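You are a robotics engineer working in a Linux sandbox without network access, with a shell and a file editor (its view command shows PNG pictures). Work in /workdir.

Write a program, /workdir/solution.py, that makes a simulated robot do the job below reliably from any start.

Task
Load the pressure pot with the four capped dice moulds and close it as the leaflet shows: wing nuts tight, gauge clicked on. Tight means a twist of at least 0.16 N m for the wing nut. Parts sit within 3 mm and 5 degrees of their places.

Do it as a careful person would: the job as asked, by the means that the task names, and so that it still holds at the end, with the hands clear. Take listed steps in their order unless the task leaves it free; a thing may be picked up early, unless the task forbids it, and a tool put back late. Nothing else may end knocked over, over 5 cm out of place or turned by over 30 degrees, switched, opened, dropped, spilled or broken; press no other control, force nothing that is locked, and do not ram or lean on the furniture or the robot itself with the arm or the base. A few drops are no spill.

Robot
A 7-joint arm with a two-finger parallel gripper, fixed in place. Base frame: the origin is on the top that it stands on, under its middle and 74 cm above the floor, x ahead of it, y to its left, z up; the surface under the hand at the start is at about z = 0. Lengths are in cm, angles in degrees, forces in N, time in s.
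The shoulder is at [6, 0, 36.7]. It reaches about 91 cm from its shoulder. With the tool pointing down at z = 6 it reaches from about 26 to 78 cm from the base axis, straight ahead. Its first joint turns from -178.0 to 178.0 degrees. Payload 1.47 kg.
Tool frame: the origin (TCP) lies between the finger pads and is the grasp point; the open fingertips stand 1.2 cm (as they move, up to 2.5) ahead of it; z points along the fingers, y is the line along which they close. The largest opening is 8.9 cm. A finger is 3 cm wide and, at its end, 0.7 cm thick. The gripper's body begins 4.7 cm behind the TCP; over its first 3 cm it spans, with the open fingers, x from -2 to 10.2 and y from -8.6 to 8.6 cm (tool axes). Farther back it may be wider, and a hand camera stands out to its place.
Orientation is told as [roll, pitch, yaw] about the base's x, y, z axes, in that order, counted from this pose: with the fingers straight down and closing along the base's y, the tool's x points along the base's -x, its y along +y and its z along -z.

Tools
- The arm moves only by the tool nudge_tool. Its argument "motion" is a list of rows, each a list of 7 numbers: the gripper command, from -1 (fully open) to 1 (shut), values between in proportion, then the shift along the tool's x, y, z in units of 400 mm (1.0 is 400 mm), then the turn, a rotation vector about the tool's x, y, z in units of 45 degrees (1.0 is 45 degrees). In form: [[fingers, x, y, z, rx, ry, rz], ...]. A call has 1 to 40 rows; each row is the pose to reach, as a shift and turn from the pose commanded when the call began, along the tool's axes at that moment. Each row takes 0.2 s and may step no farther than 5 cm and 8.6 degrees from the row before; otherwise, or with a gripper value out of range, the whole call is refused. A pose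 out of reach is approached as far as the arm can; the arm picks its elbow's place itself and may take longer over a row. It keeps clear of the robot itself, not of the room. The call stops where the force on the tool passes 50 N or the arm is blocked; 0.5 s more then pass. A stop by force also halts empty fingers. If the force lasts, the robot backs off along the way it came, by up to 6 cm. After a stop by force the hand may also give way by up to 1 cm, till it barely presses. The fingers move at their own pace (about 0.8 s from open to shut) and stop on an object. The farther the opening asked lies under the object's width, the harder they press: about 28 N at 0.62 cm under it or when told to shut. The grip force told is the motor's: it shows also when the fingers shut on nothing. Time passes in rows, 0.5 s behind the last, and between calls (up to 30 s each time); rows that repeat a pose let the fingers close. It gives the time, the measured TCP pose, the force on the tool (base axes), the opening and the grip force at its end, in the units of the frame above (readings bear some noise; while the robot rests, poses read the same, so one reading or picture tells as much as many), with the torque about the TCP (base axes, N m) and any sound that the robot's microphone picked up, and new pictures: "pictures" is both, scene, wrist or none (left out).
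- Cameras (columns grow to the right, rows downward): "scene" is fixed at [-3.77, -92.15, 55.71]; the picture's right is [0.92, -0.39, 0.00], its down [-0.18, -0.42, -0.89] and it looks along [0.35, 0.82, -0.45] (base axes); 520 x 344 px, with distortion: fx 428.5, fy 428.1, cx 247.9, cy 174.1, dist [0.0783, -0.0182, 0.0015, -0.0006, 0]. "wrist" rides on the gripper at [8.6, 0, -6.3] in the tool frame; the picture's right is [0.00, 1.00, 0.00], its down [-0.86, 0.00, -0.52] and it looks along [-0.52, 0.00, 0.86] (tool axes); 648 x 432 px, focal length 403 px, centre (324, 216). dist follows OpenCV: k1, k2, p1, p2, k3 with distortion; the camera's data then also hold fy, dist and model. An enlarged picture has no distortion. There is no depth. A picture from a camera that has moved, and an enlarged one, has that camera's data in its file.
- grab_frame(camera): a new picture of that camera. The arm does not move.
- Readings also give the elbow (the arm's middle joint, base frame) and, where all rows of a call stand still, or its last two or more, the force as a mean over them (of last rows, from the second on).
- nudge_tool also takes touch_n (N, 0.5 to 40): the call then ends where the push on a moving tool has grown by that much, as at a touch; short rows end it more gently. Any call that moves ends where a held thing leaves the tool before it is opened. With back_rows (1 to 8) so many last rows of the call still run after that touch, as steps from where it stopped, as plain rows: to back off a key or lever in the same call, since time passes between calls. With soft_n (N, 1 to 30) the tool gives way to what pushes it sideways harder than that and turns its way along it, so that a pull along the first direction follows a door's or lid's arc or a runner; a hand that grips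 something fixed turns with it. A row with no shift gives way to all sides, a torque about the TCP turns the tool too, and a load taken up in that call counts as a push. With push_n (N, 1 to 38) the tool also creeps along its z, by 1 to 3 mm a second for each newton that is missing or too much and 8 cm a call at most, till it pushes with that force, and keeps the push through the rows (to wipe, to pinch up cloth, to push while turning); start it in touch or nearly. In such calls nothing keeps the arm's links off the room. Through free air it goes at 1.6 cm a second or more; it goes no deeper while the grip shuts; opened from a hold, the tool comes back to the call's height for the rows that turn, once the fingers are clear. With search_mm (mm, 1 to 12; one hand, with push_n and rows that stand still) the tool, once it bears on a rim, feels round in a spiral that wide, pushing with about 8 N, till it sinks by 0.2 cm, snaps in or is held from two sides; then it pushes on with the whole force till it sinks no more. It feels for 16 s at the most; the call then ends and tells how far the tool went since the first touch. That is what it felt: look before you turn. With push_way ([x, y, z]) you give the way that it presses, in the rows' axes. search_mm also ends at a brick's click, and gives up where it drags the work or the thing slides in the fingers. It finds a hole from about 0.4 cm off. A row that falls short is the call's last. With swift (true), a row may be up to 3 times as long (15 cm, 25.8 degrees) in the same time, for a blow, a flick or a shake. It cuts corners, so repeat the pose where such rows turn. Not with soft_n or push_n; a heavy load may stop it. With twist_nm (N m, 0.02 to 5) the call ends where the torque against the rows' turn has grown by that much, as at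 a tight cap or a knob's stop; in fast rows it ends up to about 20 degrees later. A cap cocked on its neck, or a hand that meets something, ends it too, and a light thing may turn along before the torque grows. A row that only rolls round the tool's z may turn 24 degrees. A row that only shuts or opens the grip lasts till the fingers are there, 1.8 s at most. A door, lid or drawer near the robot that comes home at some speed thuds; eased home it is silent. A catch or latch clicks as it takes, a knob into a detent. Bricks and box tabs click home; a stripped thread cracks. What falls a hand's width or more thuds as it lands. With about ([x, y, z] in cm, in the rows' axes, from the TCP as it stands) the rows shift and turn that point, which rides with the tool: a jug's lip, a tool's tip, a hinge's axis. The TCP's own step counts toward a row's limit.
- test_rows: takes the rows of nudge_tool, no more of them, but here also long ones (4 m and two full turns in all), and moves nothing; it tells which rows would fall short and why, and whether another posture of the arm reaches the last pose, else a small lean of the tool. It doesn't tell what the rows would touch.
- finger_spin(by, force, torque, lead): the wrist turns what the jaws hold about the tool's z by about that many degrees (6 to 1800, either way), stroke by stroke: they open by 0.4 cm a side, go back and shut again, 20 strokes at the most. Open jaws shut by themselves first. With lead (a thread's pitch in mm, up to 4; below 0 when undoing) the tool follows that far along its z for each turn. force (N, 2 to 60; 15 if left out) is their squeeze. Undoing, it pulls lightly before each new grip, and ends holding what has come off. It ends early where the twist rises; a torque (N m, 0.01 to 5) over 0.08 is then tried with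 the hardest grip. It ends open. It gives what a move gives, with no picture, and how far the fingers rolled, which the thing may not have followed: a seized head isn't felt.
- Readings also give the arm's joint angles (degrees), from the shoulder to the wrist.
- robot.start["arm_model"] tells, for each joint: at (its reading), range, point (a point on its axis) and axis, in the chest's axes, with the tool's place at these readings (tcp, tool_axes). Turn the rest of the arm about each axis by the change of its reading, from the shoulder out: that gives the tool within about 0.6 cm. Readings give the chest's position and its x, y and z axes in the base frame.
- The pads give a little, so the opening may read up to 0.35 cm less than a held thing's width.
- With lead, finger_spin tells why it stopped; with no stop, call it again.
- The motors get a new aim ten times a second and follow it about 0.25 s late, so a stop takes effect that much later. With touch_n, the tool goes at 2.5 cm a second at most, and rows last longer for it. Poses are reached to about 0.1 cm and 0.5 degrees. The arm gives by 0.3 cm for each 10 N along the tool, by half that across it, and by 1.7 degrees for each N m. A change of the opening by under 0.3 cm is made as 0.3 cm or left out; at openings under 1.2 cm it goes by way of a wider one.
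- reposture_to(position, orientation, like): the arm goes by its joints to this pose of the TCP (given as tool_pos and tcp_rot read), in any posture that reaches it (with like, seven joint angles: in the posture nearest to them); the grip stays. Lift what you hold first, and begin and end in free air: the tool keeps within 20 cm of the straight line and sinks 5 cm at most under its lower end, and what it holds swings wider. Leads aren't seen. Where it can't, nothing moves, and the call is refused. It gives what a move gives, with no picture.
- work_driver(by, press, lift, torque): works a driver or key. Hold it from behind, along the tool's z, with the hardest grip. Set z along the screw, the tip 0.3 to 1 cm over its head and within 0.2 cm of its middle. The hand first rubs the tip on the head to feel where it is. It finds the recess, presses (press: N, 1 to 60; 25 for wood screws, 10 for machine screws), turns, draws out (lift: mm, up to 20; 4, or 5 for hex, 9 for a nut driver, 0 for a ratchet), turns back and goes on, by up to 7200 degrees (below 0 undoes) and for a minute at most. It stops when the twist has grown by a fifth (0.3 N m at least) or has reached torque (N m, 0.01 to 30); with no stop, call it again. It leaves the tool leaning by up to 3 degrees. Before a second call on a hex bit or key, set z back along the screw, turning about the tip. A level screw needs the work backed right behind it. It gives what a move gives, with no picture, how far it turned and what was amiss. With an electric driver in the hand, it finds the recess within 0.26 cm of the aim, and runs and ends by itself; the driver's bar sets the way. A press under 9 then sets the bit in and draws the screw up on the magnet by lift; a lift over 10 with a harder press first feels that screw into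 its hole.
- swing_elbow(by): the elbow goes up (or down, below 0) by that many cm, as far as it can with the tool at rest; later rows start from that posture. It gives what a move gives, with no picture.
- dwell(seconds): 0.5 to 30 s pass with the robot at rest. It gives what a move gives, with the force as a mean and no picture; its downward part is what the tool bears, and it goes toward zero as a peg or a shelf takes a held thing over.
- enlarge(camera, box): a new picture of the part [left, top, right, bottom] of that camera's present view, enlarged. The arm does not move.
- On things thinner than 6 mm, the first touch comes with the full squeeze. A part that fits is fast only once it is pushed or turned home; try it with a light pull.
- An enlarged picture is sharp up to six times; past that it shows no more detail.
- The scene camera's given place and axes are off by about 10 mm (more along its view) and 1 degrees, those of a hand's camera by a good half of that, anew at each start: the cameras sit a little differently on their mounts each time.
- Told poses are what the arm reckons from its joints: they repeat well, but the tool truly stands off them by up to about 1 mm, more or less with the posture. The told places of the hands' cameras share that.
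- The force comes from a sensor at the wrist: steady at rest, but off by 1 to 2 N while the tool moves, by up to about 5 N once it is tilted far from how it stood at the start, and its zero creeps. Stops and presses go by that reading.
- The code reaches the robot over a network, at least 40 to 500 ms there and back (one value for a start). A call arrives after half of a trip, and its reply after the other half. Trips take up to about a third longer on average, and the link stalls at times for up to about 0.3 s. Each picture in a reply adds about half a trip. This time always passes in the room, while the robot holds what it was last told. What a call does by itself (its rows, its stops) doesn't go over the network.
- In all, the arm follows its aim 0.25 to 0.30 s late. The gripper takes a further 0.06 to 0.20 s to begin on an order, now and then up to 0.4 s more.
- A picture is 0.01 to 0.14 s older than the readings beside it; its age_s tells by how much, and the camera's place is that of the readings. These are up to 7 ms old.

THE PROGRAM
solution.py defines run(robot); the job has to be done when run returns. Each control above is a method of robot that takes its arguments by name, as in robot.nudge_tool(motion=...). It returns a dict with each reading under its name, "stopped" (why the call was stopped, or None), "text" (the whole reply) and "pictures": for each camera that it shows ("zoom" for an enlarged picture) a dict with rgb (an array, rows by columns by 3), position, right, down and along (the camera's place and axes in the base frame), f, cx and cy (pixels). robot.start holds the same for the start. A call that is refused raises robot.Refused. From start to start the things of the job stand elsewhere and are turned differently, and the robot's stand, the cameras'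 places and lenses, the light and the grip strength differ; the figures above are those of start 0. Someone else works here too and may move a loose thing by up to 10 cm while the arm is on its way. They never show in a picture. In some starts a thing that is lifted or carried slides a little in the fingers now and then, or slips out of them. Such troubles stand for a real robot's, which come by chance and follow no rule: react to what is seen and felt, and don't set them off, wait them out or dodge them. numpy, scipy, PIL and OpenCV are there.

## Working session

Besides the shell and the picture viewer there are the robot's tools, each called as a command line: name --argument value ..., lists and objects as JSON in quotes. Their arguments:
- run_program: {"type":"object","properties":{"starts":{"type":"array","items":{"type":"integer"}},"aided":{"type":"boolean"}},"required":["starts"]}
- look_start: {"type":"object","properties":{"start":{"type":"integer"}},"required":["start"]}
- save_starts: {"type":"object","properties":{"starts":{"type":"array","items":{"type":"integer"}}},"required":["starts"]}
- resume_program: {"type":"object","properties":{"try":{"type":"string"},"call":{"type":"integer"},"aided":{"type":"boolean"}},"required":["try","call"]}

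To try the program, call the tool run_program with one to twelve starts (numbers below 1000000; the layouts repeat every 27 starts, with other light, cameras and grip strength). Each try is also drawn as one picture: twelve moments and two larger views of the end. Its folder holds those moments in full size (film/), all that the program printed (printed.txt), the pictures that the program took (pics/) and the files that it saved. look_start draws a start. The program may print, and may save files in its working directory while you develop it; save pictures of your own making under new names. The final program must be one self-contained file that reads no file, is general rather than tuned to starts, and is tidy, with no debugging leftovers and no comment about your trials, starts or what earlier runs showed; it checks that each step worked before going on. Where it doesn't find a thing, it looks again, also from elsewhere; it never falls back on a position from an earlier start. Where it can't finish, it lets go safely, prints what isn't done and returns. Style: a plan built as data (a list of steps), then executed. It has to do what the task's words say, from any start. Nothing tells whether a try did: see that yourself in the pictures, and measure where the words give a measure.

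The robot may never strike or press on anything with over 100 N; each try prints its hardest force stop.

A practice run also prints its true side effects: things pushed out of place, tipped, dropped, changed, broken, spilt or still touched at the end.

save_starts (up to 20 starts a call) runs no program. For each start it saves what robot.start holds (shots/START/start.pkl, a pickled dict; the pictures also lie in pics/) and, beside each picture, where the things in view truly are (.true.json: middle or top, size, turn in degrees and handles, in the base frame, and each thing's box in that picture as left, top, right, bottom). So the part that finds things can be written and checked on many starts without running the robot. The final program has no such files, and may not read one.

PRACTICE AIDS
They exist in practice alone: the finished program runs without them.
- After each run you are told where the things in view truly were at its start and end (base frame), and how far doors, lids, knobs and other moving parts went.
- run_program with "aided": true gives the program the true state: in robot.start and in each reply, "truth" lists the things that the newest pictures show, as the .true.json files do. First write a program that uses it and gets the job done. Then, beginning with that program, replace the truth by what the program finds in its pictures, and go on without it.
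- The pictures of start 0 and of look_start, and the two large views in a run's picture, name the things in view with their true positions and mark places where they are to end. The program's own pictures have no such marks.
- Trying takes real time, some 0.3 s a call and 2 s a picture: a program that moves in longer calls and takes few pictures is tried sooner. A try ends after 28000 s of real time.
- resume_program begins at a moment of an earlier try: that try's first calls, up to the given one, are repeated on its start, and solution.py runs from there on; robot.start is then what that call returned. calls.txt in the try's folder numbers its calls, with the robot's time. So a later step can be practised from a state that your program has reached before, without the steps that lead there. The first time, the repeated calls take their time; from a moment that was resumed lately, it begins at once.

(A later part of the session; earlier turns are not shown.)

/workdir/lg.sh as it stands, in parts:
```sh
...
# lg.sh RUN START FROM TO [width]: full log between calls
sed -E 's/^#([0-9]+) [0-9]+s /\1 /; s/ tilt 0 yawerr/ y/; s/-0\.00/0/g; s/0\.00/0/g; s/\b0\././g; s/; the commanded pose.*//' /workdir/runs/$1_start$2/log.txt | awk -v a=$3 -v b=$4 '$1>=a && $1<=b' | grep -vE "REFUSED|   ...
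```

```bash
cd /workdir && grep -B1 -h SLID runs/032_*/log.txt | grep -v "^--" | sed -E 's/^#([0-9]+) [0-9]+s /\1 /; s/ tilt 0 yawerr/ y/; s/-0\.00/0/g; s/0\.00/0/g; s/\b0\././g' | paste - - | cut -c1-200
```

```text
403 in hand [-.37 .03 .28] [.29 -4.49 2.87] .67 | err [.03 -.03 0] tilt 1 yawerr 0	403 SLID | err [.27 .26 -.26] tilt 1 yawerr 0
533 in hand [-.03 -.02 .02] [.10 -.16 2.99] .66 | err [.01 -.02 .01] tilt 1 yawerr 0	533 SLID | err [-.01 -.04 -.01] tilt 1 yawerr 0
706 in hand [.01 0 0] [.05 -2.81 .25] .81 | err [.03 .01 .04] y -.10	706 SLID | err [.02 .01 .04] y -.35
283 in hand [-.26 -.07 .18] [-.03 .22 .10] .68 | err [.12 .05 .04] y -.22	283 SLID | err [-.12 -.11 -.09] y -.31
532 in hand [-.18 0 .15] [-.04 -1.06 -1.14] .70 | err [.07 .01 0] y 0	532 SLID | err [-.06 -.11 -.15] y 0
680 in hand [-.07 0 .05] [-.01 -1.43 4.58] .76 | err [.04 0 -.01] y 5.10	680 SLID | err [.09 .05 -.07] y .51
893 in hand [0 -.02 -.02] [0 .37 -5.64] .82 | err [-.03 -.02 -.03] y -6.40	893 SLID | err [0 -.05 -.02] y -.76
401 in hand [-.13 .01 .11] [0 .19 -4.30] .74 | err [.12 .01 .07] tilt 1 yawerr -5.66	401 SLID | err [0 -.09 0] tilt 1 yawerr -1.43
493 in hand [-.02 .03 .43] [0 .24 -.03] .76 | err [.14 .04 .42] tilt 1 yawerr 0	493 SLID | err [.14 .08 -.01] tilt 1 yawerr 0
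781 in hand [-.06 0 0] [.01 -.91 5.83] .80 | err [-.03 0 0] y 6.00	781 SLID | err [-.08 -.03 0] y .17
954 in hand [-.02 0 0] [-.03 -.39 7.28] .83 | err [.01 .01 .01] y 8.50	954 SLID | err [.04 .01 0] y 1.22
251 in hand [.03 .04 .14] [.02 .33 4.06] .72 | err [.02 -.04 .10] tilt 1 yawerr 6.00	251 SLID | err [-.02 0 -.04] tilt 1 yawerr 2.00
1193 in hand [0 -.01 -.78] [-.07 .36 .37] .63 | err [.03 -.06 -.81] y 1.10	1193 SLID | err [.03 -.07 -.03] y .73
403 in hand [0 .01 .45] [-.01 .06 -.13] .75 | err [.02 -.03 .39] y 0	403 SLID | err [.02 -.03 -.06] y 0
1146 in hand [-.06 .03 0] [.02 -.42 -7.34] .79 | err [.02 .01 -.05] y -7.10	1146 SLID | err [-.01 .06 -.04] y .24
1007 in hand [.05 .02 -1.03] [.18 .39 -.45] .65 | err [.03 -.02 -.99] y 3.20	1007 SLID | err [.02 .04 .04] y 3.65
647 in hand [-.01 -.01 .05] [.11 -.38 3.73] .69 | err [-.05 0 -.06] tilt 1 yawerr 0	647 SLID | err [-.06 -.02 -.11] tilt 1 yawerr 0
498 in hand [0 -.04 -.03] [-.10 -.47 -3.40] .71 | err [-.05 -.06 -.10] tilt 1 yawerr 0	498 SLID | err [-.05 -.02 -.07] tilt 1 yawerr 0
```

```bash
cd /workdir && grep -h SOUND runs/03*/log.txt | sed -E 's/^#[0-9]+ [0-9]+s //' | sort | uniq -c | sort -rn | head; for f in runs/02[5-9]*/log.txt runs/03*/log.txt; do awk -v f=$f '/=====/{step=$4" "$5} /SLIP at/{s=$5" "$6" "$7; n=1} n&&/inspect/{ if ($0 !~ /score 0\.[0-3]/) {sub(/.*inspect /,""); sub(/\| err.*tilt/,"true"); print substr(f,6,11), step, s, "->", $0; n=0}}' $f; done | cut -c1-170
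```

```text
     22 SOUND heard: snap
      6 SOUND heard: thud
027_start3/ wing nut [24.76 -26.59 12.91] -> wing nut 2 [28.29 -30.41 2.10] tilt 0.00 score 0.74 true 0 yawerr 0.26
027_start7/ mould 4 [30.43 17.01 18.10] -> mould 2 [24.02 36.28 3.10] tilt 89.89 score 0.77 true 89 yawerr -2.13
027_start7/ mould 4 [24.09 36.05 7.85] -> mould 2 [24.87 36.85 2.76] tilt 0.63 score 0.81 true 0 yawerr 0.18
027_start7/ wing nut [16.60 -32.77 7.08] -> wing nut 2 [18.39 -33.55 1.82] tilt 88.62 score 0.64 true 90 yawerr 1.54
031_start10 mould 2 [29.62 13.04 5.31] -> mould 2 [29.69 13.17 3.73] tilt 0.72 score 0.72 true 0 yawerr 0.18
031_start10 mould 3 [24.24 27.14 14.32] -> mould 2 [18.48 49.54 2.50] tilt 0.00 score 0.80 true 0 yawerr -0.21
031_start16 carrier  [21.29 -36.27 9.28] -> carrier 2 [21.40 -36.28 4.20] tilt 0.00 score 0.59 true 0 yawerr -0.50
031_start16 cover  [37.44 -49.03 8.66] -> cover 2 [37.50 -49.09 3.45] tilt 0.00 score 0.64 true 0 yawerr 0.35
031_start17 wing nut [22.48 -25.88 7.76] -> wing nut 2 [12.00 -51.00 1.56] tilt 50.40 score 0.71 true 46 yawerr -0.73
031_start17 wing nut [32.01 -39.51 13.19] -> wing nut 2 [31.50 -41.19 1.84] tilt 90.00 score 0.67 true 90 yawerr -0.70
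031_start17 wing nut [22.05 -30.79 6.75] -> wing nut 2 [22.61 -29.51 1.84] tilt 90.00 score 0.71 true 90 yawerr 0.10
031_start18 cap 3 [21.77 30.72 10.85] -> cap 2 [40.05 6.03 1.90] tilt 0.00 score 0.82 true 0 yawerr -0.00
031_start18 cap 4 [22.02 27.24 9.11] -> cap 2 [8.30 28.22 0.90] tilt 0.00 score 0.80 true 0 yawerr -0.00
031_start26 wing nut [20.13 -25.35 15.76] -> wing nut 0 [15.80 5.80 2.10] tilt 0.00 score 0.53 true 0 yawerr -74.00
031_start26 wing nut [23.98 -23.73 6.79] -> wing nut 2 [23.92 -23.53 1.84] tilt 90.00 score 0.66 true 90 yawerr -0.40
031_start26 wing nut [27.82 -26.89 9.71] -> wing nut 2 [25.87 -27.60 1.10] tilt 0.00 score 0.65 true 0 yawerr -0.00
032_start21 wing nut [19.86 -39.20 15.03] -> wing nut 2 [20.00 -39.05 2.10] tilt 0.00 score 0.64 true 0 yawerr 0.39
032_start22 carrier  [22.54 11.04 9.27] -> carrier 2 [22.39 11.16 4.20] tilt 0.00 score 0.52 true 0 yawerr -1.03
032_start26 wing nut [34.09 -16.42 24.90] -> wing nut 2 [9.10 -15.20 1.10] tilt 0.00 score 0.65 true 0 yawerr -0.16
032_start26 wing nut [28.24 -25.80 9.94] -> wing nut 2 [31.27 -26.69 0.73] tilt 121.00 score 0.66 true 121 yawerr -0.42
032_start26 wing nut [33.94 -20.42 7.06] -> wing nut 2 [33.58 -19.73 2.10] tilt 0.00 score 0.69 true 0 yawerr 0.13
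032_start26 wing nut [50.24 -19.85 13.45] -> wing nut 2 [47.77 -19.43 0.92] tilt 85.68 score 0.75 true 86 yawerr -0.24
032_start7/ mould 1 [29.40 -2.95 6.71] -> mould 2 [29.62 -3.06 4.14] tilt 9.24 score 0.64 true 10 yawerr 0.06
```

```bash
cd /workdir && ls && wc -l src/*.py && cat build.sh && cat src/i_hand.py
```

```text
__pycache__
at.py
build.sh
cal0.py
dev.py
e40.py
e41.py
e42.py
e43.py
e44.py
e45.py
e46.py
ed.py
kin.py
kin0.py
lg.sh
lib.py
lib_old.py
log.txt
m0.npy
meas.py
mon.txt
mont.py
o1.txt
o2.txt
off.py
pics
runs
shots
sl.sh
solution.py
src
start0
t1.py
t10.py
t11.py
t12.py
t13.py
t14.py
t15.py
t16.py
t17.py
t18.py
t19.py
t2.py
t20.py
t21.py
t22.py
t23.py
t24.py
t25.py
t26.py
t27.py
t28.py
t3.py
t30.py
t31.py
t32.py
t33.py
t34.py
t35.py
t36.py
t37.py
t38.py
t39.py
t4.py
t40.py
t41.py
t42.py
t43.py
t44.py
t45.py
t5.py
t6.py
t7.py
t8.py
t9.py
tab.py
x1.py
x2.py
x3.py
x4.py
x5.py
x6.py
x_collect.py
    57 src/DEBUG.py
   103 src/a_head.py
   308 src/b_shapes.py
    66 src/c_kin.py
   192 src/d_fit.py
   305 src/e_arm.py
   219 src/f_grasp.py
   145 src/g_find.py
   257 src/h_bench.py
   276 src/i_hand.py
   178 src/j_job.py
  2106 total
#!/bin/bash
# lib.py = all sources + debug; solution.py = lib + experiment file, or (no argument) the final program without DEV lines
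cd /workdir; cat src/[a-z]_*.py src/DEBUG.py > lib.py
if [ -n "$1" ]; then cat lib.py "$1" > solution.py; else cat src/[a-z]_*.py | grep -v '# DEV$' > solution.py; fi


# ---------------------------------------------------------------- picking and placing

SQUEEZE = 0.8
PITCH_HALF = 0.06
TIGHT = 0.35
IN_HAND = (0.5, 0.2, 0.5, 0.3, 10, 10)
HOPS = np.array([(x, y) for x in np.arange(-0.6, 0.61, 0.05) for y in np.arange(-0.6, 0.61, 0.05)])


class Hand:
    """Takes things, keeps watch on them in the fingers and sets them down."""

    def __init__(self, arm, bench):
        self.arm, self.bench = arm, bench
        self.grasp = self.gripped = None
        self.shunned = []

    def rise(self, pose):
        """How far a thing has to be lifted from a pose to be in free air."""
        pot = self.bench.pot.pose
        return max(5.0, (pot[2, 3] + STUD_TOP + 1.5 - pose[2, 3]) * (apart(pose, pot) < 12))

    def planner(self, thing):
        return GraspPlanner(thing, self.bench.things(thing), self.rise(thing.pose))

    def spots(self, thing):
        """Places on the board to stand a thing on. Let go aslant, it falls upright; an overturned one may first be laid flat."""
        spot, tilt = self.bench.free_spot(thing), tilt_of(thing.pose)
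        tilts = [0] + [-12, 12, -25, 25, -31, 31] * (tilt > 10) + [-90, 90] * (tilt > 105)
        lifts = [shift(z=-apply(turn(X, tilt), thing.shape.skin)[:, 2].min()) for tilt in tilts]
        return [Place(lift @ spot @ turn(Z, heading) @ turn(Y, tilt), 5.0, cost=min(abs(tilt), 60) / 12)
                for heading in range(0, 360, 45) for tilt, lift in zip(tilts, lifts)]

    def grip(self, thing, grasp, views, place):
        """Takes hold of a thing, after a last look from just above it."""
        arm, bench, width = self.arm, self.bench, grasp.hold.grip.width
        arm.fingers(grasp.opening)
        self.shunned.append(grasp.poses(thing)[-1])
        if not arm.go(grasp.poses(thing), bench.things(), chains(place.poses(grasp.hold), bench.things(thing))):
            raise Trouble("there is no way to it")
        last, blockers = [arm.close_up(thing.skin)], bench.things(thing, TABLE)
        seen = refine(replace(thing), last, blockers, NUDGED)
        log("hover", seen.pose[:3, 3] - thing.pose[:3, 3], seen.score, *truth(seen))  # DEV
        if seen.score < 0.6 * thing.score or apart(seen.pose, thing.pose) > 0.5:
            raise Trouble("it is no longer where it was")
        thing.pose = refine(seen, views + 2 * last, blockers, STANDING if angle_between(thing.underside, -Z) < 0.2 else FREE).pose
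        at = grasp.poses(thing)[-1]
        arm.move(placed(at, at[:3, 3] + 0.2 * grasp.way), touch_n=6)
        if not arm.reply["stopped"]:
            arm.move(at, 0.25, touch_n=5)
        if arm.reply["stopped"]:
            raise Trouble("the fingers met something")
        arm.settle(at)
        if grasp.hold.grip.skew and clearance(hand_at(at, width).skin, [TABLE, bench.board]) < 0.5:
            arm.fingers(width + 0.7)
            arm.move(shift(z=-0.5) @ at, 0.06, touch_n=3)
            arm.move(shift(z=0.1) @ arm.pose)
        arm.fingers(width - SQUEEZE)
        log("grip", arm.opening, arm.reply["grip_force"], arm.force, (inverse(arm.pose) @ at)[:3, 3])  # DEV
        if abs(arm.opening + 0.1 - width) > 0.35 or arm.reply["grip_force"] < 5:
            arm.fingers(grasp.opening)
            raise Trouble("the jaws did not close on it")
        short = (inverse(arm.pose) @ at)[:3, 3] * (1, 0, 1)
        arm.held = Thing(thing.shape, shift(*short) @ inverse(at) @ thing.pose)
        self.grasp, arm.width = grasp, arm.opening
        self.gripped = refine(replace(arm.held), [self._own_view()], (), IN_HAND)
        log("gripped", self.gripped.middle - arm.held.middle, turn_vector(self.gripped.pose @ inverse(arm.held.pose)), self.gripped.score, *truth(self.arm.load))  # DEV

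    def take(self, thing, grasp, views, place):
        """Picks a loose thing up."""
        self.grip(thing, grasp, views, place)
        self.bench.loose.remove(thing)
        above, _, at = grasp.poses(thing)
        if self.arm.move(shift(*0.6 * unit(grasp.way + 3 * Z)) @ at, 0.3, touch_n=18)["stopped"]:
            self.arm.move(at, 0.3)
            self.release(grasp.opening - grasp.hold.grip.width, 1.0)
            self.bench.loose.append(thing)
            raise Trouble("it is caught on something")
        self.arm.move(above, 2.0)

    def shove(self, thing):
        """Pushes a loose thing that cannot be grasped where it lies some way aside."""
        arm, bench, self.shunned = self.arm, self.bench, []
        poses = self.planner(thing).shove(bench.board.pose)
        arm.fingers(0)
        if not poses or not arm.go(poses, bench.things()):
            bench.loose.sort(key=lambda other: other is thing)
            raise Trouble("there is no way to grasp it")
        if arm.move(poses[2], 0.5, touch_n=5)["stopped"]:
            raise Trouble("the fingers met something")
        arm.move(poses[4], 0.5, touch_n=8)
        way = (arm.pose - poses[2])[:3, 3]
        log("SHOVE", way, arm.reply["stopped"], 180 - tilt_of(arm.pose))  # DEV
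        thing.pose, thing.doubt = shift(*way - unit(way)) @ thing.pose, 0.6
        arm.move(shift(*-0.5 * unit(way)) @ arm.pose)
        arm.free = arm.move(shift(*way) @ poses[0], 2.0, touch_n=10)["tool_pos"]

    def _own_view(self):
        return self.arm.close_up(self.arm.load.skin, 1.2).from_hand()

    def watch(self):
        """Looks whether the held thing has slid in the fingers; if so, notes how it lies now."""
        before, view = self.gripped, self._own_view()
        seen = refine(replace(before), [view], (), IN_HAND)
        if seen.score < 0.8 * before.score:
            middle = shift(*before.middle)
            for tip, spin in sorted(itertools.product(range(-30, 31, 10), (0, -9, 9)), key=np.linalg.norm):
                other = Thing(before.shape, middle @ turn(Y, tip) @ turn(Z, spin) @ inverse(middle) @ before.pose)
                refine(other, [view], (), (0.6, 0.1, 0.6, 0.3, 10, 10), (1.5, *FINE))
                seen = other if other.score > seen.score + 0.05 else seen
        slide = seen.pose @ inverse(before.pose)
        slid = np.linalg.norm(seen.middle - before.middle) > 0.2 or np.abs(turn_vector(slide)).max() > 2.5
        log("in hand", seen.middle - before.middle, turn_vector(slide), seen.score, *truth(self.arm.load))  # DEV
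        if slid:
            self.arm.held.pose, self.gripped = slide @ self.arm.held.pose, seen
            log("SLID", *truth(self.arm.load))  # DEV
        return slid

    def carry(self, place):
        """Brings the held thing above a place, and gives the pose that it is to have there."""
        if not self.arm.go(place.poses(self.grasp.hold), self.bench.things()):
            raise Trouble("there is no way to its place")
        self.watch()
        return place.pose @ turn(Z, -self.grasp.side)

    def lower(self, pose, entry, play, force, jams):
        """Lowers the held thing to a pose in a hole or on a peg that begins so far above it.

        Where it lands on a rim, or so many times where it is wedged, it hops to the likeliest spot that is left,
        which lies the way the rim pushes it.
        """
        arm, finds = self.arm, np.linalg.norm(HOPS - HOPS[:, None], axis=2) < play
        for hop in range(16):
            if hop % 5 == 3:
                arm.move(shift(z=2) @ arm.pose, 1.0)
            if not hop or hop % 5 == 3 and self.watch():
                goal = pose @ inverse(arm.held.pose)
                chance, hint = np.exp(-(HOPS ** 2).sum(1) / 0.03) + 0.01 * np.exp(-(HOPS ** 2).sum(1) / 0.2), 1
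                if arm.move(shift(z=entry + 0.9) @ goal, touch_n=6)["stopped"]:
                    raise Trouble("something is in its way")
            aim = shift(*HOPS[(finds @ (chance * hint)).argmax()]) @ goal
            arm.move(shift(z=entry + 0.3) @ aim, 0.3, touch_n=6)
            arm.settle(shift(z=entry + 0.3) @ aim, 1)
            still = arm.lean()
            for _ in range(4):
                arm.move(shift(z=-0.3) @ aim, max(0.07, entry / 30), touch_n=force)
                push = arm.lean(0.12) - still
                landed, aside = (arm.pose - goal)[:3, 3], np.linalg.norm(push[:2])
                log("down", (aim - goal)[:2, 3], landed, push)  # DEV
                if push[2] > 1.5:
                    break
            if landed[2] < 0.1 + entry / 5:
                if aside < 1.5 or not jams:
                    return
                jams -= 1
            chance[np.linalg.norm(HOPS - landed[:2], axis=1) < play] *= 0.15
            hint = np.exp(unit(HOPS - landed[:2]) @ unit(push[:2]) * np.clip(1.5 * aside - 0.6, 0, 3))
            arm.move(shift(z=0.3) @ arm.pose)
        raise Trouble("it does not go in")

    def release(self, spare, rise):
        """Lets go and lifts the hand clear."""
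        arm, self.arm.held = self.arm, None
        arm.fingers(self.grasp.hold.grip.width + spare)
        arm.free = arm.move(shift(z=rise) @ arm.pose, 2.0)["tool_pos"]

    def set_down(self, place=None):
        """Stands the held thing on a free spot of the board."""
        arm, thing = self.arm, self.arm.load
        place = place or self.planner(thing).place(self.grasp.hold, self.spots(thing))
        if not place:
            raise Trouble("there is no room to set it down")
        pose = self.carry(place)
        thing.pose, thing.doubt = shift(z=BOARD_TOP - Thing(thing.shape, pose).skin[:, 2].min()) @ pose, 0.6
        goal = thing.pose @ inverse(arm.held.pose)
        arm.move(shift(z=1.2) @ goal, touch_n=5)
        with suppress(Slip):
            arm.move(shift(z=-0.4) @ goal, 0.15, touch_n=3)
        self.release(2.5, place.rise)
        self.bench.loose.insert(0, thing)

    def stand_clear(self):
        """Leaves the hand empty and in free air; what cannot be carried to a free spot is lowered where it is."""
        arm = self.arm
        try:
            if arm.held:
                self.set_down()
        except Trouble:
            if arm.held:
                arm.move(shift(z=-arm.load.skin[:, 2].min()) @ arm.pose, 1.0, touch_n=4)
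                self.release(RELEASE, 5.0)

    def is_fast(self):
        """Tries with a light pull whether the held thing is caught."""
        arm, pose = self.arm, self.arm.pose
        arm.rest()
        arm.move(shift(z=0.7) @ pose, 0.07, touch_n=7)
        caught = bool(arm.reply["stopped"])
        log("pull", caught, (arm.pose - pose)[:3, 3], arm.force)  # DEV
        arm.move(pose, 0.2, touch_n=10)
        return caught

    def _regrip(self, offset):
        """Opens clear of the wings, goes half a turn back and by an offset in the base frame, and shuts again."""
        arm = self.arm
        offset = arm.pose[:3, :3].T @ offset
        arm.asked = HUB.width + WING_ROOM
        rows = [arm.row()] * 2 + [arm.row(share * offset, -180 * share * Z) for share in (*np.linspace(0, 1, 9)[1:], 1)]
        arm.asked = HUB.width - SQUEEZE
        arm.run(rows + [arm.row(offset, -180 * Z)] * 3)
        if arm.reply["stopped"] or arm.opening > arm.width + 0.4:
            raise Trouble("the jaws did not close on the nut")

    def _tighten(self, room, zero):
        """Turns slowly through the room that is left of a stroke; says whether the nut has become tight."""
        arm = self.arm
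        for _ in range(30):
            twist = arm.twist() - zero
            if twist > TIGHT or room < (-25 if twist > 0.15 else 2):
                break
            room -= arm.roll(3, 1.5) if twist > 0.15 or arm.reply["stopped"] else arm.roll(min(room, 60), 2, twist_nm=0.2)
            log("  creep", arm.twist() - zero, arm.opening, bearing(arm.pose[:3, 0]))  # DEV
        return arm.twist() - zero > TIGHT

    def screw(self, height):
        """Screws the held nut down from so high over its seat, half a turn at a time, till it is tight."""
        arm = self.arm
        level, lowest, caught = arm.pose[2, 3], arm.pose[2, 3] - height, False
        zero, still = arm.twist(), arm.force
        for stroke in range(26):
            options = {} if caught else {"push_n": 5}
            turned = arm.roll(180, 22.5, caught * PITCH_HALF, twist_nm=0.12, **options)
            log("stroke", stroke, turned, arm.pose[:3, 3], arm.force - still, arm.twist() - zero, arm.opening)  # DEV
            if self._tighten(180 - turned, zero):
                return
            pushed = (arm.force - still)[:2]
            caught = caught or stroke % 2 and self.is_fast()
            level = max(lowest, level - PITCH_HALF * bool(caught))
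            self._regrip(np.r_[0.01 * (pushed - pushed.clip(-3, 3)), level - arm.pose[2, 3]])
        raise Trouble("the nut does not get tight")

    def face(self, seat):
        """Turns the held gauge on its coupling till its dial reads as its seat wants it."""
        arm = self.arm
        self.watch()
        dial = read_dial(arm.load, [arm.close_up(arm.load.skin, 1.2)])
        off = bearing((inverse(seat) @ dial)[:3, 0])
        log("face", off, *truth(Thing(GAUGE, dial)))  # DEV
        if abs(off) > 2:
            arm.run([arm.row(angles=share * off * Z) for share in np.linspace(0.05, 1, 20)], twist_nm=0.3)
            log("faced", arm.view() and arm.twist(), *truth(Thing(GAUGE, seat)))  # DEV

    def click(self, seat):
        """Pushes the held gauge home; says whether it has snapped in."""
        arm = self.arm
        self.face(seat)
        pose = arm.pose
        arm.move(shift(z=-1.1) @ pose, 0.1, touch_n=26)
        log("click", arm.force, (arm.pose - pose)[:3, 3], arm.reply.get("heard"), arm.reply["stopped"])  # DEV
        arm.move(shift(z=0.03 * max(arm.force[2], 0)) @ arm.pose, 0.3)
        fast = self.is_fast()
        if not fast:
            self.face(seat)
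        return fast

    def press(self, thing):
        """Presses on top of a thing with the shut fingers, from just above it."""
        arm, pose = self.arm, self.arm.pose
        arm.fingers(0)
        top = placed(pose, apply(thing.pose, (0, 0, thing.shape.height + tip_reach(0))))
        arm.move(shift(z=0.8) @ top, touch_n=6)
        arm.move(shift(z=-1.3) @ top, 0.1, touch_n=28)
        log("press", arm.force, (arm.pose - top)[:3, 3], arm.reply.get("heard"), arm.reply["stopped"])  # DEV
        arm.move(pose)
```

```bash
cd /workdir && cat src/j_job.py src/h_bench.py
```

```text
# ---------------------------------------------------------------- the job

@dataclass
class Step:
    """A part to fit: what it goes on and its pose there.

    It meets that part at the entry's height over its seat, with some play, and slides on under some force.
    A part that has to be fixed then rests short of its seat, by its travel.
    """
    name: str
    shape: Shape
    base: str
    seat: np.ndarray
    entry: float
    play: float = 0.14
    force: float = 2.5
    fixing: str = None
    travel: float = 0.0


PLAN = [
    Step("carrier", CARRIER, "pot", shift(z=POT_FLOOR), POT_GASKET - POT_FLOOR, play=0.25, force=5),
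    *(Step(f"mould {k}", MOULD, "carrier", shift(*at, CARRIER_FLOOR), RING_TOP - CARRIER_FLOOR)
      for k, at in enumerate(RINGS, 1)),
    *(Step(f"cap {k}", CAP, f"mould {k}", shift(z=MOULD.height - CAP_PLUG), CAP_PLUG) for k in range(1, 5)),
    Step("cover", COVER, "pot", shift(z=POT_GASKET), STUD_TOP - POT_GASKET, play=0.11, force=7),
    *(Step(f"wing nut {k}", NUT, "pot", shift(*STUDS[stud], COVER_LEVEL), STUD_TOP - COVER_LEVEL, force=4, fixing="screw", travel=0.8)
      for k, stud in enumerate((0, 2, 1, 3), 1)),
    Step("gauge", GAUGE, "cover", shift(z=BLOCK_TOP), 1.3, force=9, fixing="click", travel=0.1),
]


class Job:
    def __init__(self, robot):
        self.arm = Arm(robot)
        self.bench = Bench(self.arm, {step.shape: sum(other.shape is step.shape for other in PLAN) for step in PLAN})
        self.hand = Hand(self.arm, self.bench)

    def seat(self, step):
        return self.bench.seated[step.base].pose @ step.seat

    def seats(self, step):
        seat, screw = self.seat(step), step.fixing == "screw"
        return [Place(seat @ turn(Z, side), self.hand.rise(seat), None if screw else side, 180 * screw)
                for side in (GRIPS[step.shape][0].sides if step.shape is COVER else range(0, 360, 15))]

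    def fetch(self, step):
        """Takes a part in a grasp that suits its seat, standing it up on the board first if need be."""
        hand, shape = self.hand, step.shape
        for _ in range(5):
            thing, views = self.bench.find(shape)
            planner = hand.planner(thing)
            choice = planner.grasp(self.seats(step), GRIPS[shape][:1], 21 if shape in (MOULD, CAP) else 1, hand.shunned)
            if choice:
                hand.take(thing, choice[0], views, choice[1])
                return choice[1]
            choice = planner.grasp(hand.spots(thing), GRIPS[shape], 180, hand.shunned)
            if choice:
                log("REGRASP", choice[0].hold.grip.width, tilt_of(choice[0].hold.pose), tilt_of(choice[1].pose))  # DEV
                hand.take(thing, choice[0], views, choice[1])
                hand.set_down(choice[1])
            else:
                hand.shove(thing)
        raise Trouble("it does not come to stand upright")

    def aim(self, step, place):
        """Carries the part above its seat, looks at the seat once more and gives the pose for the part."""
        arm, bench, base = self.arm, self.bench, self.bench.seated[step.base]
        pose = self.hand.carry(place)
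        if step.shape is COVER:
            return pose
        view = arm.close_up(Thing(step.shape, pose).skin, 1.0)
        seen = refine(replace(base), [view], bench.things(base, TABLE) + [arm.load], SHIFTED, (0.35, *FINE))
        log("base", seen.pose[:3, 3] - base.pose[:3, 3], seen.score, *truth(seen))  # DEV
        if seen.score > 0.35 and apart(seen.pose, base.pose) < 0.6:
            return seen.pose @ inverse(base.pose) @ pose
        if not bench.pot_stands(arm.view(), arm.load):
            raise Trouble("the pot is not where it was")
        return pose

    def sits(self, step, seen):
        """Whether a part is seen on its seat, or on its way there if it is yet to be fixed."""
        off = inverse(self.seat(step)) @ seen.pose
        log("check", step.name, off[:3, 3], turn_vector(off), seen.score, *truth(seen))  # DEV
        turned = not step.fixing and step.shape.period and abs(wrap(bearing(off[:3, 0]), step.shape.period)) > 4
        astray = np.linalg.norm(off[:2, 3]) > (0.8 if step.fixing else 0.5) or off[2, 3] > step.travel + 0.45
        return seen.score > 0.3 and tilt_of(off) < 4.5 and not turned and not astray

    def see(self, step):
        """Looks at a fitted part and notes its pose; gives the views. One that is not on its seat is loose again."""
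        bench, thing, views = self.bench, self.bench.seated[step.name], []
        spins = [thing.pose @ spin for spin in attitudes(step.shape, (0,))] if step.fixing else [thing.pose]
        for _ in range(2):
            views = bench.looks(thing, 2, views=views, leans=(8, 20, 30), margin=2.5)
            seen = locate(step.shape, views, thing.middle, spins, bench.things(thing, TABLE), 0.6, (0.3, 0.3, 0.5, 4, 4, 20))
            if self.sits(step, seen):
                level = (seen.pose if step.fixing else self.seat(step))[2, 3]
                thing.pose, thing.score = placed(upright(seen.pose), (*seen.pose[:2, 3], level)), seen.score
                return views
        del bench.seated[step.name]
        bench.loose.insert(0, replace(seen, doubt=0.3))
        raise Trouble("it does not sit in its place")

    def put(self, step):
        """Brings a part onto its seat and keeps hold of it."""
        pose = self.aim(step, self.fetch(step))
        self.hand.lower(shift(z=step.travel) @ pose, step.entry - step.travel, step.play, step.force, 0 if step.fixing else 2)
        self.bench.seated[step.name] = Thing(step.shape, pose)

    def hold_again(self, step):
        """Takes hold of a part that is on its seat but not fixed yet."""
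        views, thing = self.see(step), self.bench.seated[step.name]
        places = [Place(thing.pose @ turn(Z, side), 5.0, side, 180 * (step.fixing == "screw")) for side in GRIPS[step.shape][0].sides]
        choice = self.hand.planner(thing).grasp(places, GRIPS[step.shape][:1], 1)
        if not choice:
            raise Trouble("there is no way to grasp it")
        self.hand.grip(thing, choice[0], views, choice[1])

    def fit(self, step):
        hand = self.hand
        if step.name not in self.bench.seated:
            self.put(step)
        elif step.fixing:
            self.hold_again(step)
        thing, seat, fixed = self.bench.seated[step.name], self.seat(step), True
        try:
            if step.fixing == "screw":
                hand.screw(self.arm.load.pose[2, 3] - seat[2, 3])
            elif step.fixing == "click":
                fixed = hand.click(seat)
        finally:
            if self.arm.held:
                left = self.arm.load.pose
                thing.pose = placed(aligned(left, seat, step.shape.period), (*left[:2, 3], seat[2, 3]))
                hand.release(WING_ROOM if step.fixing else RELEASE, hand.rise(seat))
        if not fixed:
            hand.press(thing)
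            raise Trouble("it has not snapped in")
        if step.fixing == "screw":
            self.bench.follow_pot()
            thing.pose = placed(thing.pose, self.seat(step)[:3, 3])
        views = self.see(step)
        if thing.pose[2, 3] > seat[2, 3] + 0.55:
            raise Trouble("it is not home")
        if step.shape is GAUGE and angle_between(read_dial(thing, views)[:3, 0], seat[:3, 0]) > 4:
            log("dial", *truth(Thing(GAUGE, read_dial(thing, views))))  # DEV
            raise Trouble("its dial is askew")

    def do(self, step):
        """Carries out a step, and begins it anew after any trouble; says whether it is done."""
        self.hand.shunned = []
        for attempt in range(12):
            try:
                self.arm.withdraw()
                if self.arm.held:
                    self.hand.set_down()
                if attempt % 4 == 3:
                    self.bench.survey()
                elif attempt or not self.bench.seated:
                    self.bench.follow_pot()
                self.fit(step)
                return True
            except (Trouble, self.arm.robot.Refused) as trouble:
                print(f"{step.name}: {trouble}")
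                log("TROUBLE", step.name, trouble)  # DEV
                if isinstance(trouble, Slip) and step.name not in self.bench.seated:
                    log("SLIP at", trouble.load.middle, tilt_of(trouble.load.pose))  # DEV
                    self.bench.note_fall(trouble.load)
        return False


def run(robot):
    job = Job(robot)
    left = list(itertools.dropwhile(job.do, PLAN))
    job.hand.stand_clear()
    print(f"Not done: {', '.join(step.name for step in left)}." if left else "The pot is loaded and closed.")


# ---------------------------------------------------------------- knowing where things are

GOOD_FIT = 0.42
HEADROOM = Thing(Shape("headroom", [box((-150, 150), (-150, 150), (0, 27))]), np.eye(4))
NUDGED = (0.3, 0.3, 0.005, 0.01, 0.01, 1.5)
SHIFTED = (0.3, 0.3, 0.002, 0.01, 0.01, 0.02)


def aligned(pose, like, period):
    """The pose turned about its axis by whole periods, to lie most like another."""
    angle = bearing(pose[:3, :3].T @ like[:3, 0])
    return pose @ turn(Z, angle - (wrap(angle, period) if period else 0))


def rested(thing, level):
    """The thing turned onto the nearest of its resting sides and laid on a level."""
    middle = shift(*thing.middle)
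    pose = middle @ righting(thing.underside, -Z) @ inverse(middle) @ thing.pose
    return Thing(thing.shape, shift(z=level - apply(pose, thing.shape.skin)[:, 2].min()) @ pose)


class Bench:
    """What is known of the things on the table, and the looking that keeps it true."""

    def __init__(self, arm, needed):
        self.arm = arm
        self.needed = needed
        self.board = None
        self.room = [TABLE, STAND]
        self.seated = {}
        self.loose = []
        self.false = []
        self.surveys = 0

    @property
    def pot(self):
        return self.seated["pot"]

    @property
    def anchor(self):
        """The part of the pot that shows best where it stands."""
        return self.seated.get("cover", self.pot)

    def things(self, *but):
        return [thing for thing in self.room + [*self.seated.values()] + self.loose if thing not in but]

    def carry_along(self, thing, pose):
        """Moves all seated parts with one of them."""
        change = pose @ inverse(thing.pose)
        for part in self.seated.values():
            part.pose = change @ part.pose

    def look(self, points, distance, earlier=(), leans=(8, 25, 40, 55), margin=1.5, through=()):
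        """A view of some points from a free spot, well aside of the earlier views; None if there is no such spot."""
        arm, things, middle = self.arm, self.things(), (points.min(0) + points.max(0)) / 2
        blockers = [thing for thing in things + [COLUMN] if thing not in through and thing is not TABLE]

        def costs(pose, lean, farther):
            eye = (pose @ arm.camera)[:3, 3]
            spread = min([40] + [angle_between(eye - middle, view.eye - middle) for view in earlier])
            yield (40 - spread) / 10 + lean / 80 + farther / 4
            yield 6 * np.any([thing.hides(points, eye) for thing in blockers], axis=0).mean()
            yield 0 if clearance(apply(pose, arm.body()), things + [COLUMN]) > 2.5 else np.inf
            strains, ways = chains([pose], things)
            yield (strains / 3 + np.abs(ways[:, 0] - arm.joints).max(1, initial=0) / 120).min(initial=np.inf)

        aims = {(heading, lean, farther): arm.aim(middle, distance + farther, heading, lean)
                for heading in range(0, 360, 30) for lean in leans for farther in (0, 5, 10, 16)}
        for _ in range(4):
            key = cheapest([(key, costs(pose, *key[1:])) for key, pose in aims.items()])
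            if key is None:
                break
            if arm.go([aims.pop(key)], things):
                return arm.close_up(points, margin)
        return None

    def looks(self, thing, count, distance=None, views=(), **options):
        """So many views of a thing from different sides."""
        views, points = list(views), thing.skin[thing.shape.skin[:, 2] > 0.4 * thing.shape.height]
        distance = distance or 18 + thing.shape.radius
        through = [other for other in self.things() if other is thing or other.doubt and apart(other.pose, thing.pose) < 3]
        for _ in range(count):
            views += filter(None, [self.look(points, distance, views, through=through, **options)])
        return views

    def _sweep(self):
        """Views from high up, all round the robot."""
        views = []
        for azimuth in np.arange(-120, 81, 40) + (0, 20, 10, -10)[self.surveys % 4]:
            pose = self.arm.aim(apply(shift(SHOULDER[0]) @ turn(Z, azimuth), 37 * X), 58, azimuth + 180, 8)
            if self.arm.go([pose], self.things() + [HEADROOM] * (not self.board)):
                views.append(self.arm.view())
        return views

    def _chart_room(self, views):
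        self.board = find_board(views) or self.board
        if not self.board:
            raise Trouble("the board is not in sight")
        self.room = [TABLE, STAND, self.board, *find_room(views, self.board)]
        return gap_chart(self.board, 0.5) < 20

    def _fit_pot(self, views, mount=False):
        """Notes where the views show the pot, if they show it clearly; says whether they do."""
        anchor, blockers = replace(self.anchor), self.things(self.anchor)
        refine(anchor, views, blockers, STANDING, (2, 0.6, 0.3, 0.3, *FINE), mount)
        turned = [refine(replace(anchor, pose=anchor.pose @ turn(Z, angle)), views[-4:], blockers, SHIFTED, [0.2])
                  for angle in range(-44, 45, 2)]
        anchor = refine(max(turned, key=lambda fit: fit.score), views, blockers, STANDING, mount=mount)
        log("pot", anchor.pose[:3, 3], bearing(anchor.pose[:3, 0]), anchor.score, "moved", (anchor.pose - self.anchor.pose)[:2, 3], bearing((inverse(self.anchor.pose) @ anchor.pose)[:3, 0]), "mount", self.arm.mount[:3, 3], turn_vector(self.arm.mount), *truth(anchor))  # DEV
        if anchor.score > GOOD_FIT:
            self.carry_along(self.anchor, anchor.pose)
        return anchor.score > GOOD_FIT

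    def _find_pot(self, views, area):
        """Finds the pot, and at first from close views of it how the camera truly sits on the hand."""
        first = not self.seated
        like = self.board.pose @ turn(Z, -90) if first else self.anchor.pose
        shape, level = (POT, BOARD_TOP) if first else (self.anchor.shape, like[2, 3])
        found = find_round(shape, views, self.room, area, level)
        if not found:
            raise Trouble("the pot is not in sight")
        self.seated.setdefault("pot", replace(found, doubt=0.0))
        self.carry_along(self.anchor, aligned(found.pose, like, POT.period))
        close = self.looks(self.anchor, 4, 27, leans=(15, 35, 50), margin=50)
        clear = self._fit_pot(views + close, first)
        if clear and first:
            for x, y in STUDS[::2]:
                rim = apply(self.pot.pose, [(0.8 * x, 0.8 * y, STUD_TOP), (x, y, POT_GASKET)])
                close += filter(None, [self.look(rim, 17, close[4:], (25, 40), 50, [self.pot])])
            clear = self._fit_pot(views + close, first)
        self.carry_along(self.anchor, aligned(self.anchor.pose, like, POT.period))
        if not clear:
            if first:
                self.seated.clear()
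            raise Trouble("the pot is not clearly seen")
        return close

    def follow_pot(self):
        """Notes whether the pot has shifted or turned; the table is searched anew if it is not about there."""
        if not self.seated or not self._fit_pot(self.looks(self.anchor, 2, 27, leans=(8, 25), margin=50)):
            self.survey()

    def pot_stands(self, view, *blockers):
        """Whether a view shows the pot where it is known to be."""
        seen = refine(replace(self.anchor), [view], self.things(self.anchor, TABLE) + list(blockers), SHIFTED)
        log("anchor", seen.pose[:3, 3] - self.anchor.pose[:3, 3], seen.score, *truth(seen))  # DEV
        return seen.score > 0.3 and apart(seen.pose, self.anchor.pose) < 0.45

    def survey(self):
        """Looks the whole table over and notes anew where all things are."""
        self.surveys += 1
        views = self._sweep()
        self.room = [replace(thing, doubt=thing.doubt + 1) for thing in self.room] if self.board else self.room
        close = self._find_pot(views, self._chart_room(views))
        for end in (-1, 1):
            spot = apply(self.board.pose, [(-4, end * 44, BOARD_TOP)])
            views += filter(None, [self.look(spot, 48, leans=(8, 25), margin=100)])
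        area = self._chart_room(views + close)
        self.loose = []
        for shape in (COVER, CARRIER, MOULD, CAP, GAUGE, NUT):
            missing = self.needed[shape] - sum(part.shape is shape for part in self.seated.values())
            if missing:
                self.loose += self._search(shape, missing, views + close, area)
        log("survey", [(t.shape.name[:3], *t.pose[:2, 3].round(0).astype(int).tolist(), round(float(t.score), 2)) for t in self.loose])  # DEV

    def _unclaimed(self, shape, area, things, z):
        """The part of an area that no known thing takes up and where this shape was not sought in vain."""
        area = area & np.all([gap_chart(thing, z) > 0.8 for thing in things], 0)
        return area & np.all([np.linalg.norm(GRID - place, axis=2) > 1.5 for other, place in self.false if other is shape], 0)

    def _search(self, shape, count, views, area):
        """The likeliest places of so many things of a shape on the table."""
        blockers = self.things(TABLE, self.board)
        area = self._unclaimed(shape, area & (np.linalg.norm(GRID - self.pot.pose[:2, 3], axis=2) > 8), blockers, 2.0)
        found = find_round(shape, views, blockers, area) if shape in RIMS else None
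        if found and found.score > GOOD_FIT:
            return [found]
        return [] if shape in (COVER, CARRIER) else find_rough(shape, views, blockers, area, count)

    def _search_pot(self, shape):
        """The likeliest places of a thing that has fallen into the pot or onto its cover."""
        views = self.looks(self.anchor, 3, 27, leans=(8, 15), margin=50)
        level = self.pot.pose[2, 3] + (COVER_LEVEL if "cover" in self.seated else POT_FLOOR + MOULD.height / 2)
        others = [part for part in self.seated.values() if part.shape is shape or "cover" in self.seated]
        area = self._unclaimed(shape, np.linalg.norm(GRID - self.pot.pose[:2, 3], axis=2) < 10, others, level + 1.2)
        return find_rough(shape, views, [], area, 2, level)

    def fit(self, thing, views, span):
        """The thing's pose as the views show it: resting on the board or the table, or any other way."""
        shape, blockers, fits = thing.shape, self.things(thing, TABLE), []
        blockers = [other for other in blockers if not other.doubt or apart(other.pose, thing.pose) > 3]
        for tilts, tries in (((0,), 3), ((25, 50, 90, 120, 180), 12)):
            free = locate(shape, views, thing.middle, [thing.pose, *attitudes(shape, tilts)], blockers, span, tries=tries)
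            depths = np.array([BOARD_TOP, 0.0]) - free.skin[:, 2].min()
            free.pose = shift(z=depths[depths < 0.3].max(initial=0)) @ free.pose
            fits.append((free.score, free))
            for rest in (rested(free, level) for level in (BOARD_TOP, 0.0)):
                if abs(rest.middle[2] - free.middle[2]) < 0.7:
                    near = np.linalg.norm(rest.skin - free.skin, axis=1).max() < 0.25
                    spins = [spin @ rest.pose for spin in attitudes(shape, (0,))]
                    rest = locate(shape, views, rest.middle, spins, blockers, span / 2, STANDING)
                    fits.append((rest.score + (0.2 if near else 0.07), rest))
            if max(fit.score for _, fit in fits) > 0.66 or shape in (COVER, CARRIER):
                break
        log("  fits", [(round(float(m), 2), round(float(f.score), 2), round(tilt_of(f.pose))) for m, f in fits])  # DEV
        return max(fits, key=lambda fit: fit[0] - 0.3 * (clearance(fit[1].skin, [TABLE, self.board]) < -0.5))[1]

    def inspect(self, thing):
        """Looks closely at a loose thing and notes its pose; gives the views, or None if it is not there."""
        views = self.looks(thing, 2, margin=2.0)
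        fit = self.fit(thing, views, 2.0) if views else thing
        log("inspect", thing.shape.name, len(views), fit.middle, "tilt", tilt_of(fit.pose), "score", fit.score, *truth(fit))  # DEV
        known = any(part.shape is thing.shape and np.linalg.norm(part.middle - fit.middle) < 1.5 for part in self.seated.values())
        if not views or known or fit.score < GOOD_FIT or clearance(fit.skin, self.seated.values()) < -0.5:
            self.loose.remove(thing)
            self.false.append((thing.shape, thing.middle[:2]))
            return None
        thing.pose, thing.doubt, thing.score = fit.pose, 0.0, fit.score
        if thing.shape is GAUGE and tilt_of(thing.pose) < 20:
            thing.pose = read_dial(thing, views)
        self.loose = [other for other in self.loose if other is thing or apart(other.pose, thing.pose) > 2.5]
        return views

    def find(self, shape):
        """A loose thing of this shape, seen closely, and the views of it. The table is searched anew if need be."""
        self.arm.fingers(FULL_OPEN)
        for search in range(4):
            if search == 2 and shape not in (COVER, CARRIER):
                self.loose += self._search_pot(shape)
            elif search:
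                self.survey()
            for thing in [thing for thing in self.loose if thing.shape is shape]:
                views = thing in self.loose and self.inspect(thing)
                if views:
                    return thing, views
        self.false = []
        raise Trouble(f"no {shape.name} is in sight")

    def note_fall(self, thing):
        """Notes that a thing has fallen, onto whatever lies under it."""
        below = thing.middle - np.outer(np.arange(0, thing.middle[2] + 0.2, 0.1), Z)
        gaps = np.min([other.gap(below) for other in self.things()], 0)
        self.loose.insert(0, Thing(thing.shape, placed(upright(thing.pose), below[np.argmax(gaps < 0.05)]), 1.0))

    def free_spot(self, thing):
        """A place on the board with room all round it and in easy reach."""
        shape, near = thing.shape, thing.middle
        half = self.board.shape.skin.max(0) - min(shape.radius + 1.5, 7)
        spots = apply(self.board.pose, [(x, y, BOARD_TOP) for x in np.arange(-half[0], half[0], 1.5)
                                        for y in np.arange(-half[1], half[1], 1.5)])
        room = np.min([other.gap(spots + height * Z) for other in self.things(TABLE, self.board, thing) for height in (1, 7)], 0)
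        reach = np.linalg.norm(spots[:, :2] - SHOULDER[:2], axis=1)
        cost = (np.maximum(shape.radius + 8 - room, 0) + np.maximum(np.abs(reach - 42) - 9, 0) / 2
                + np.linalg.norm(spots - near, axis=1) / 30)
        return shift(*spots[cost.argmin()])
```

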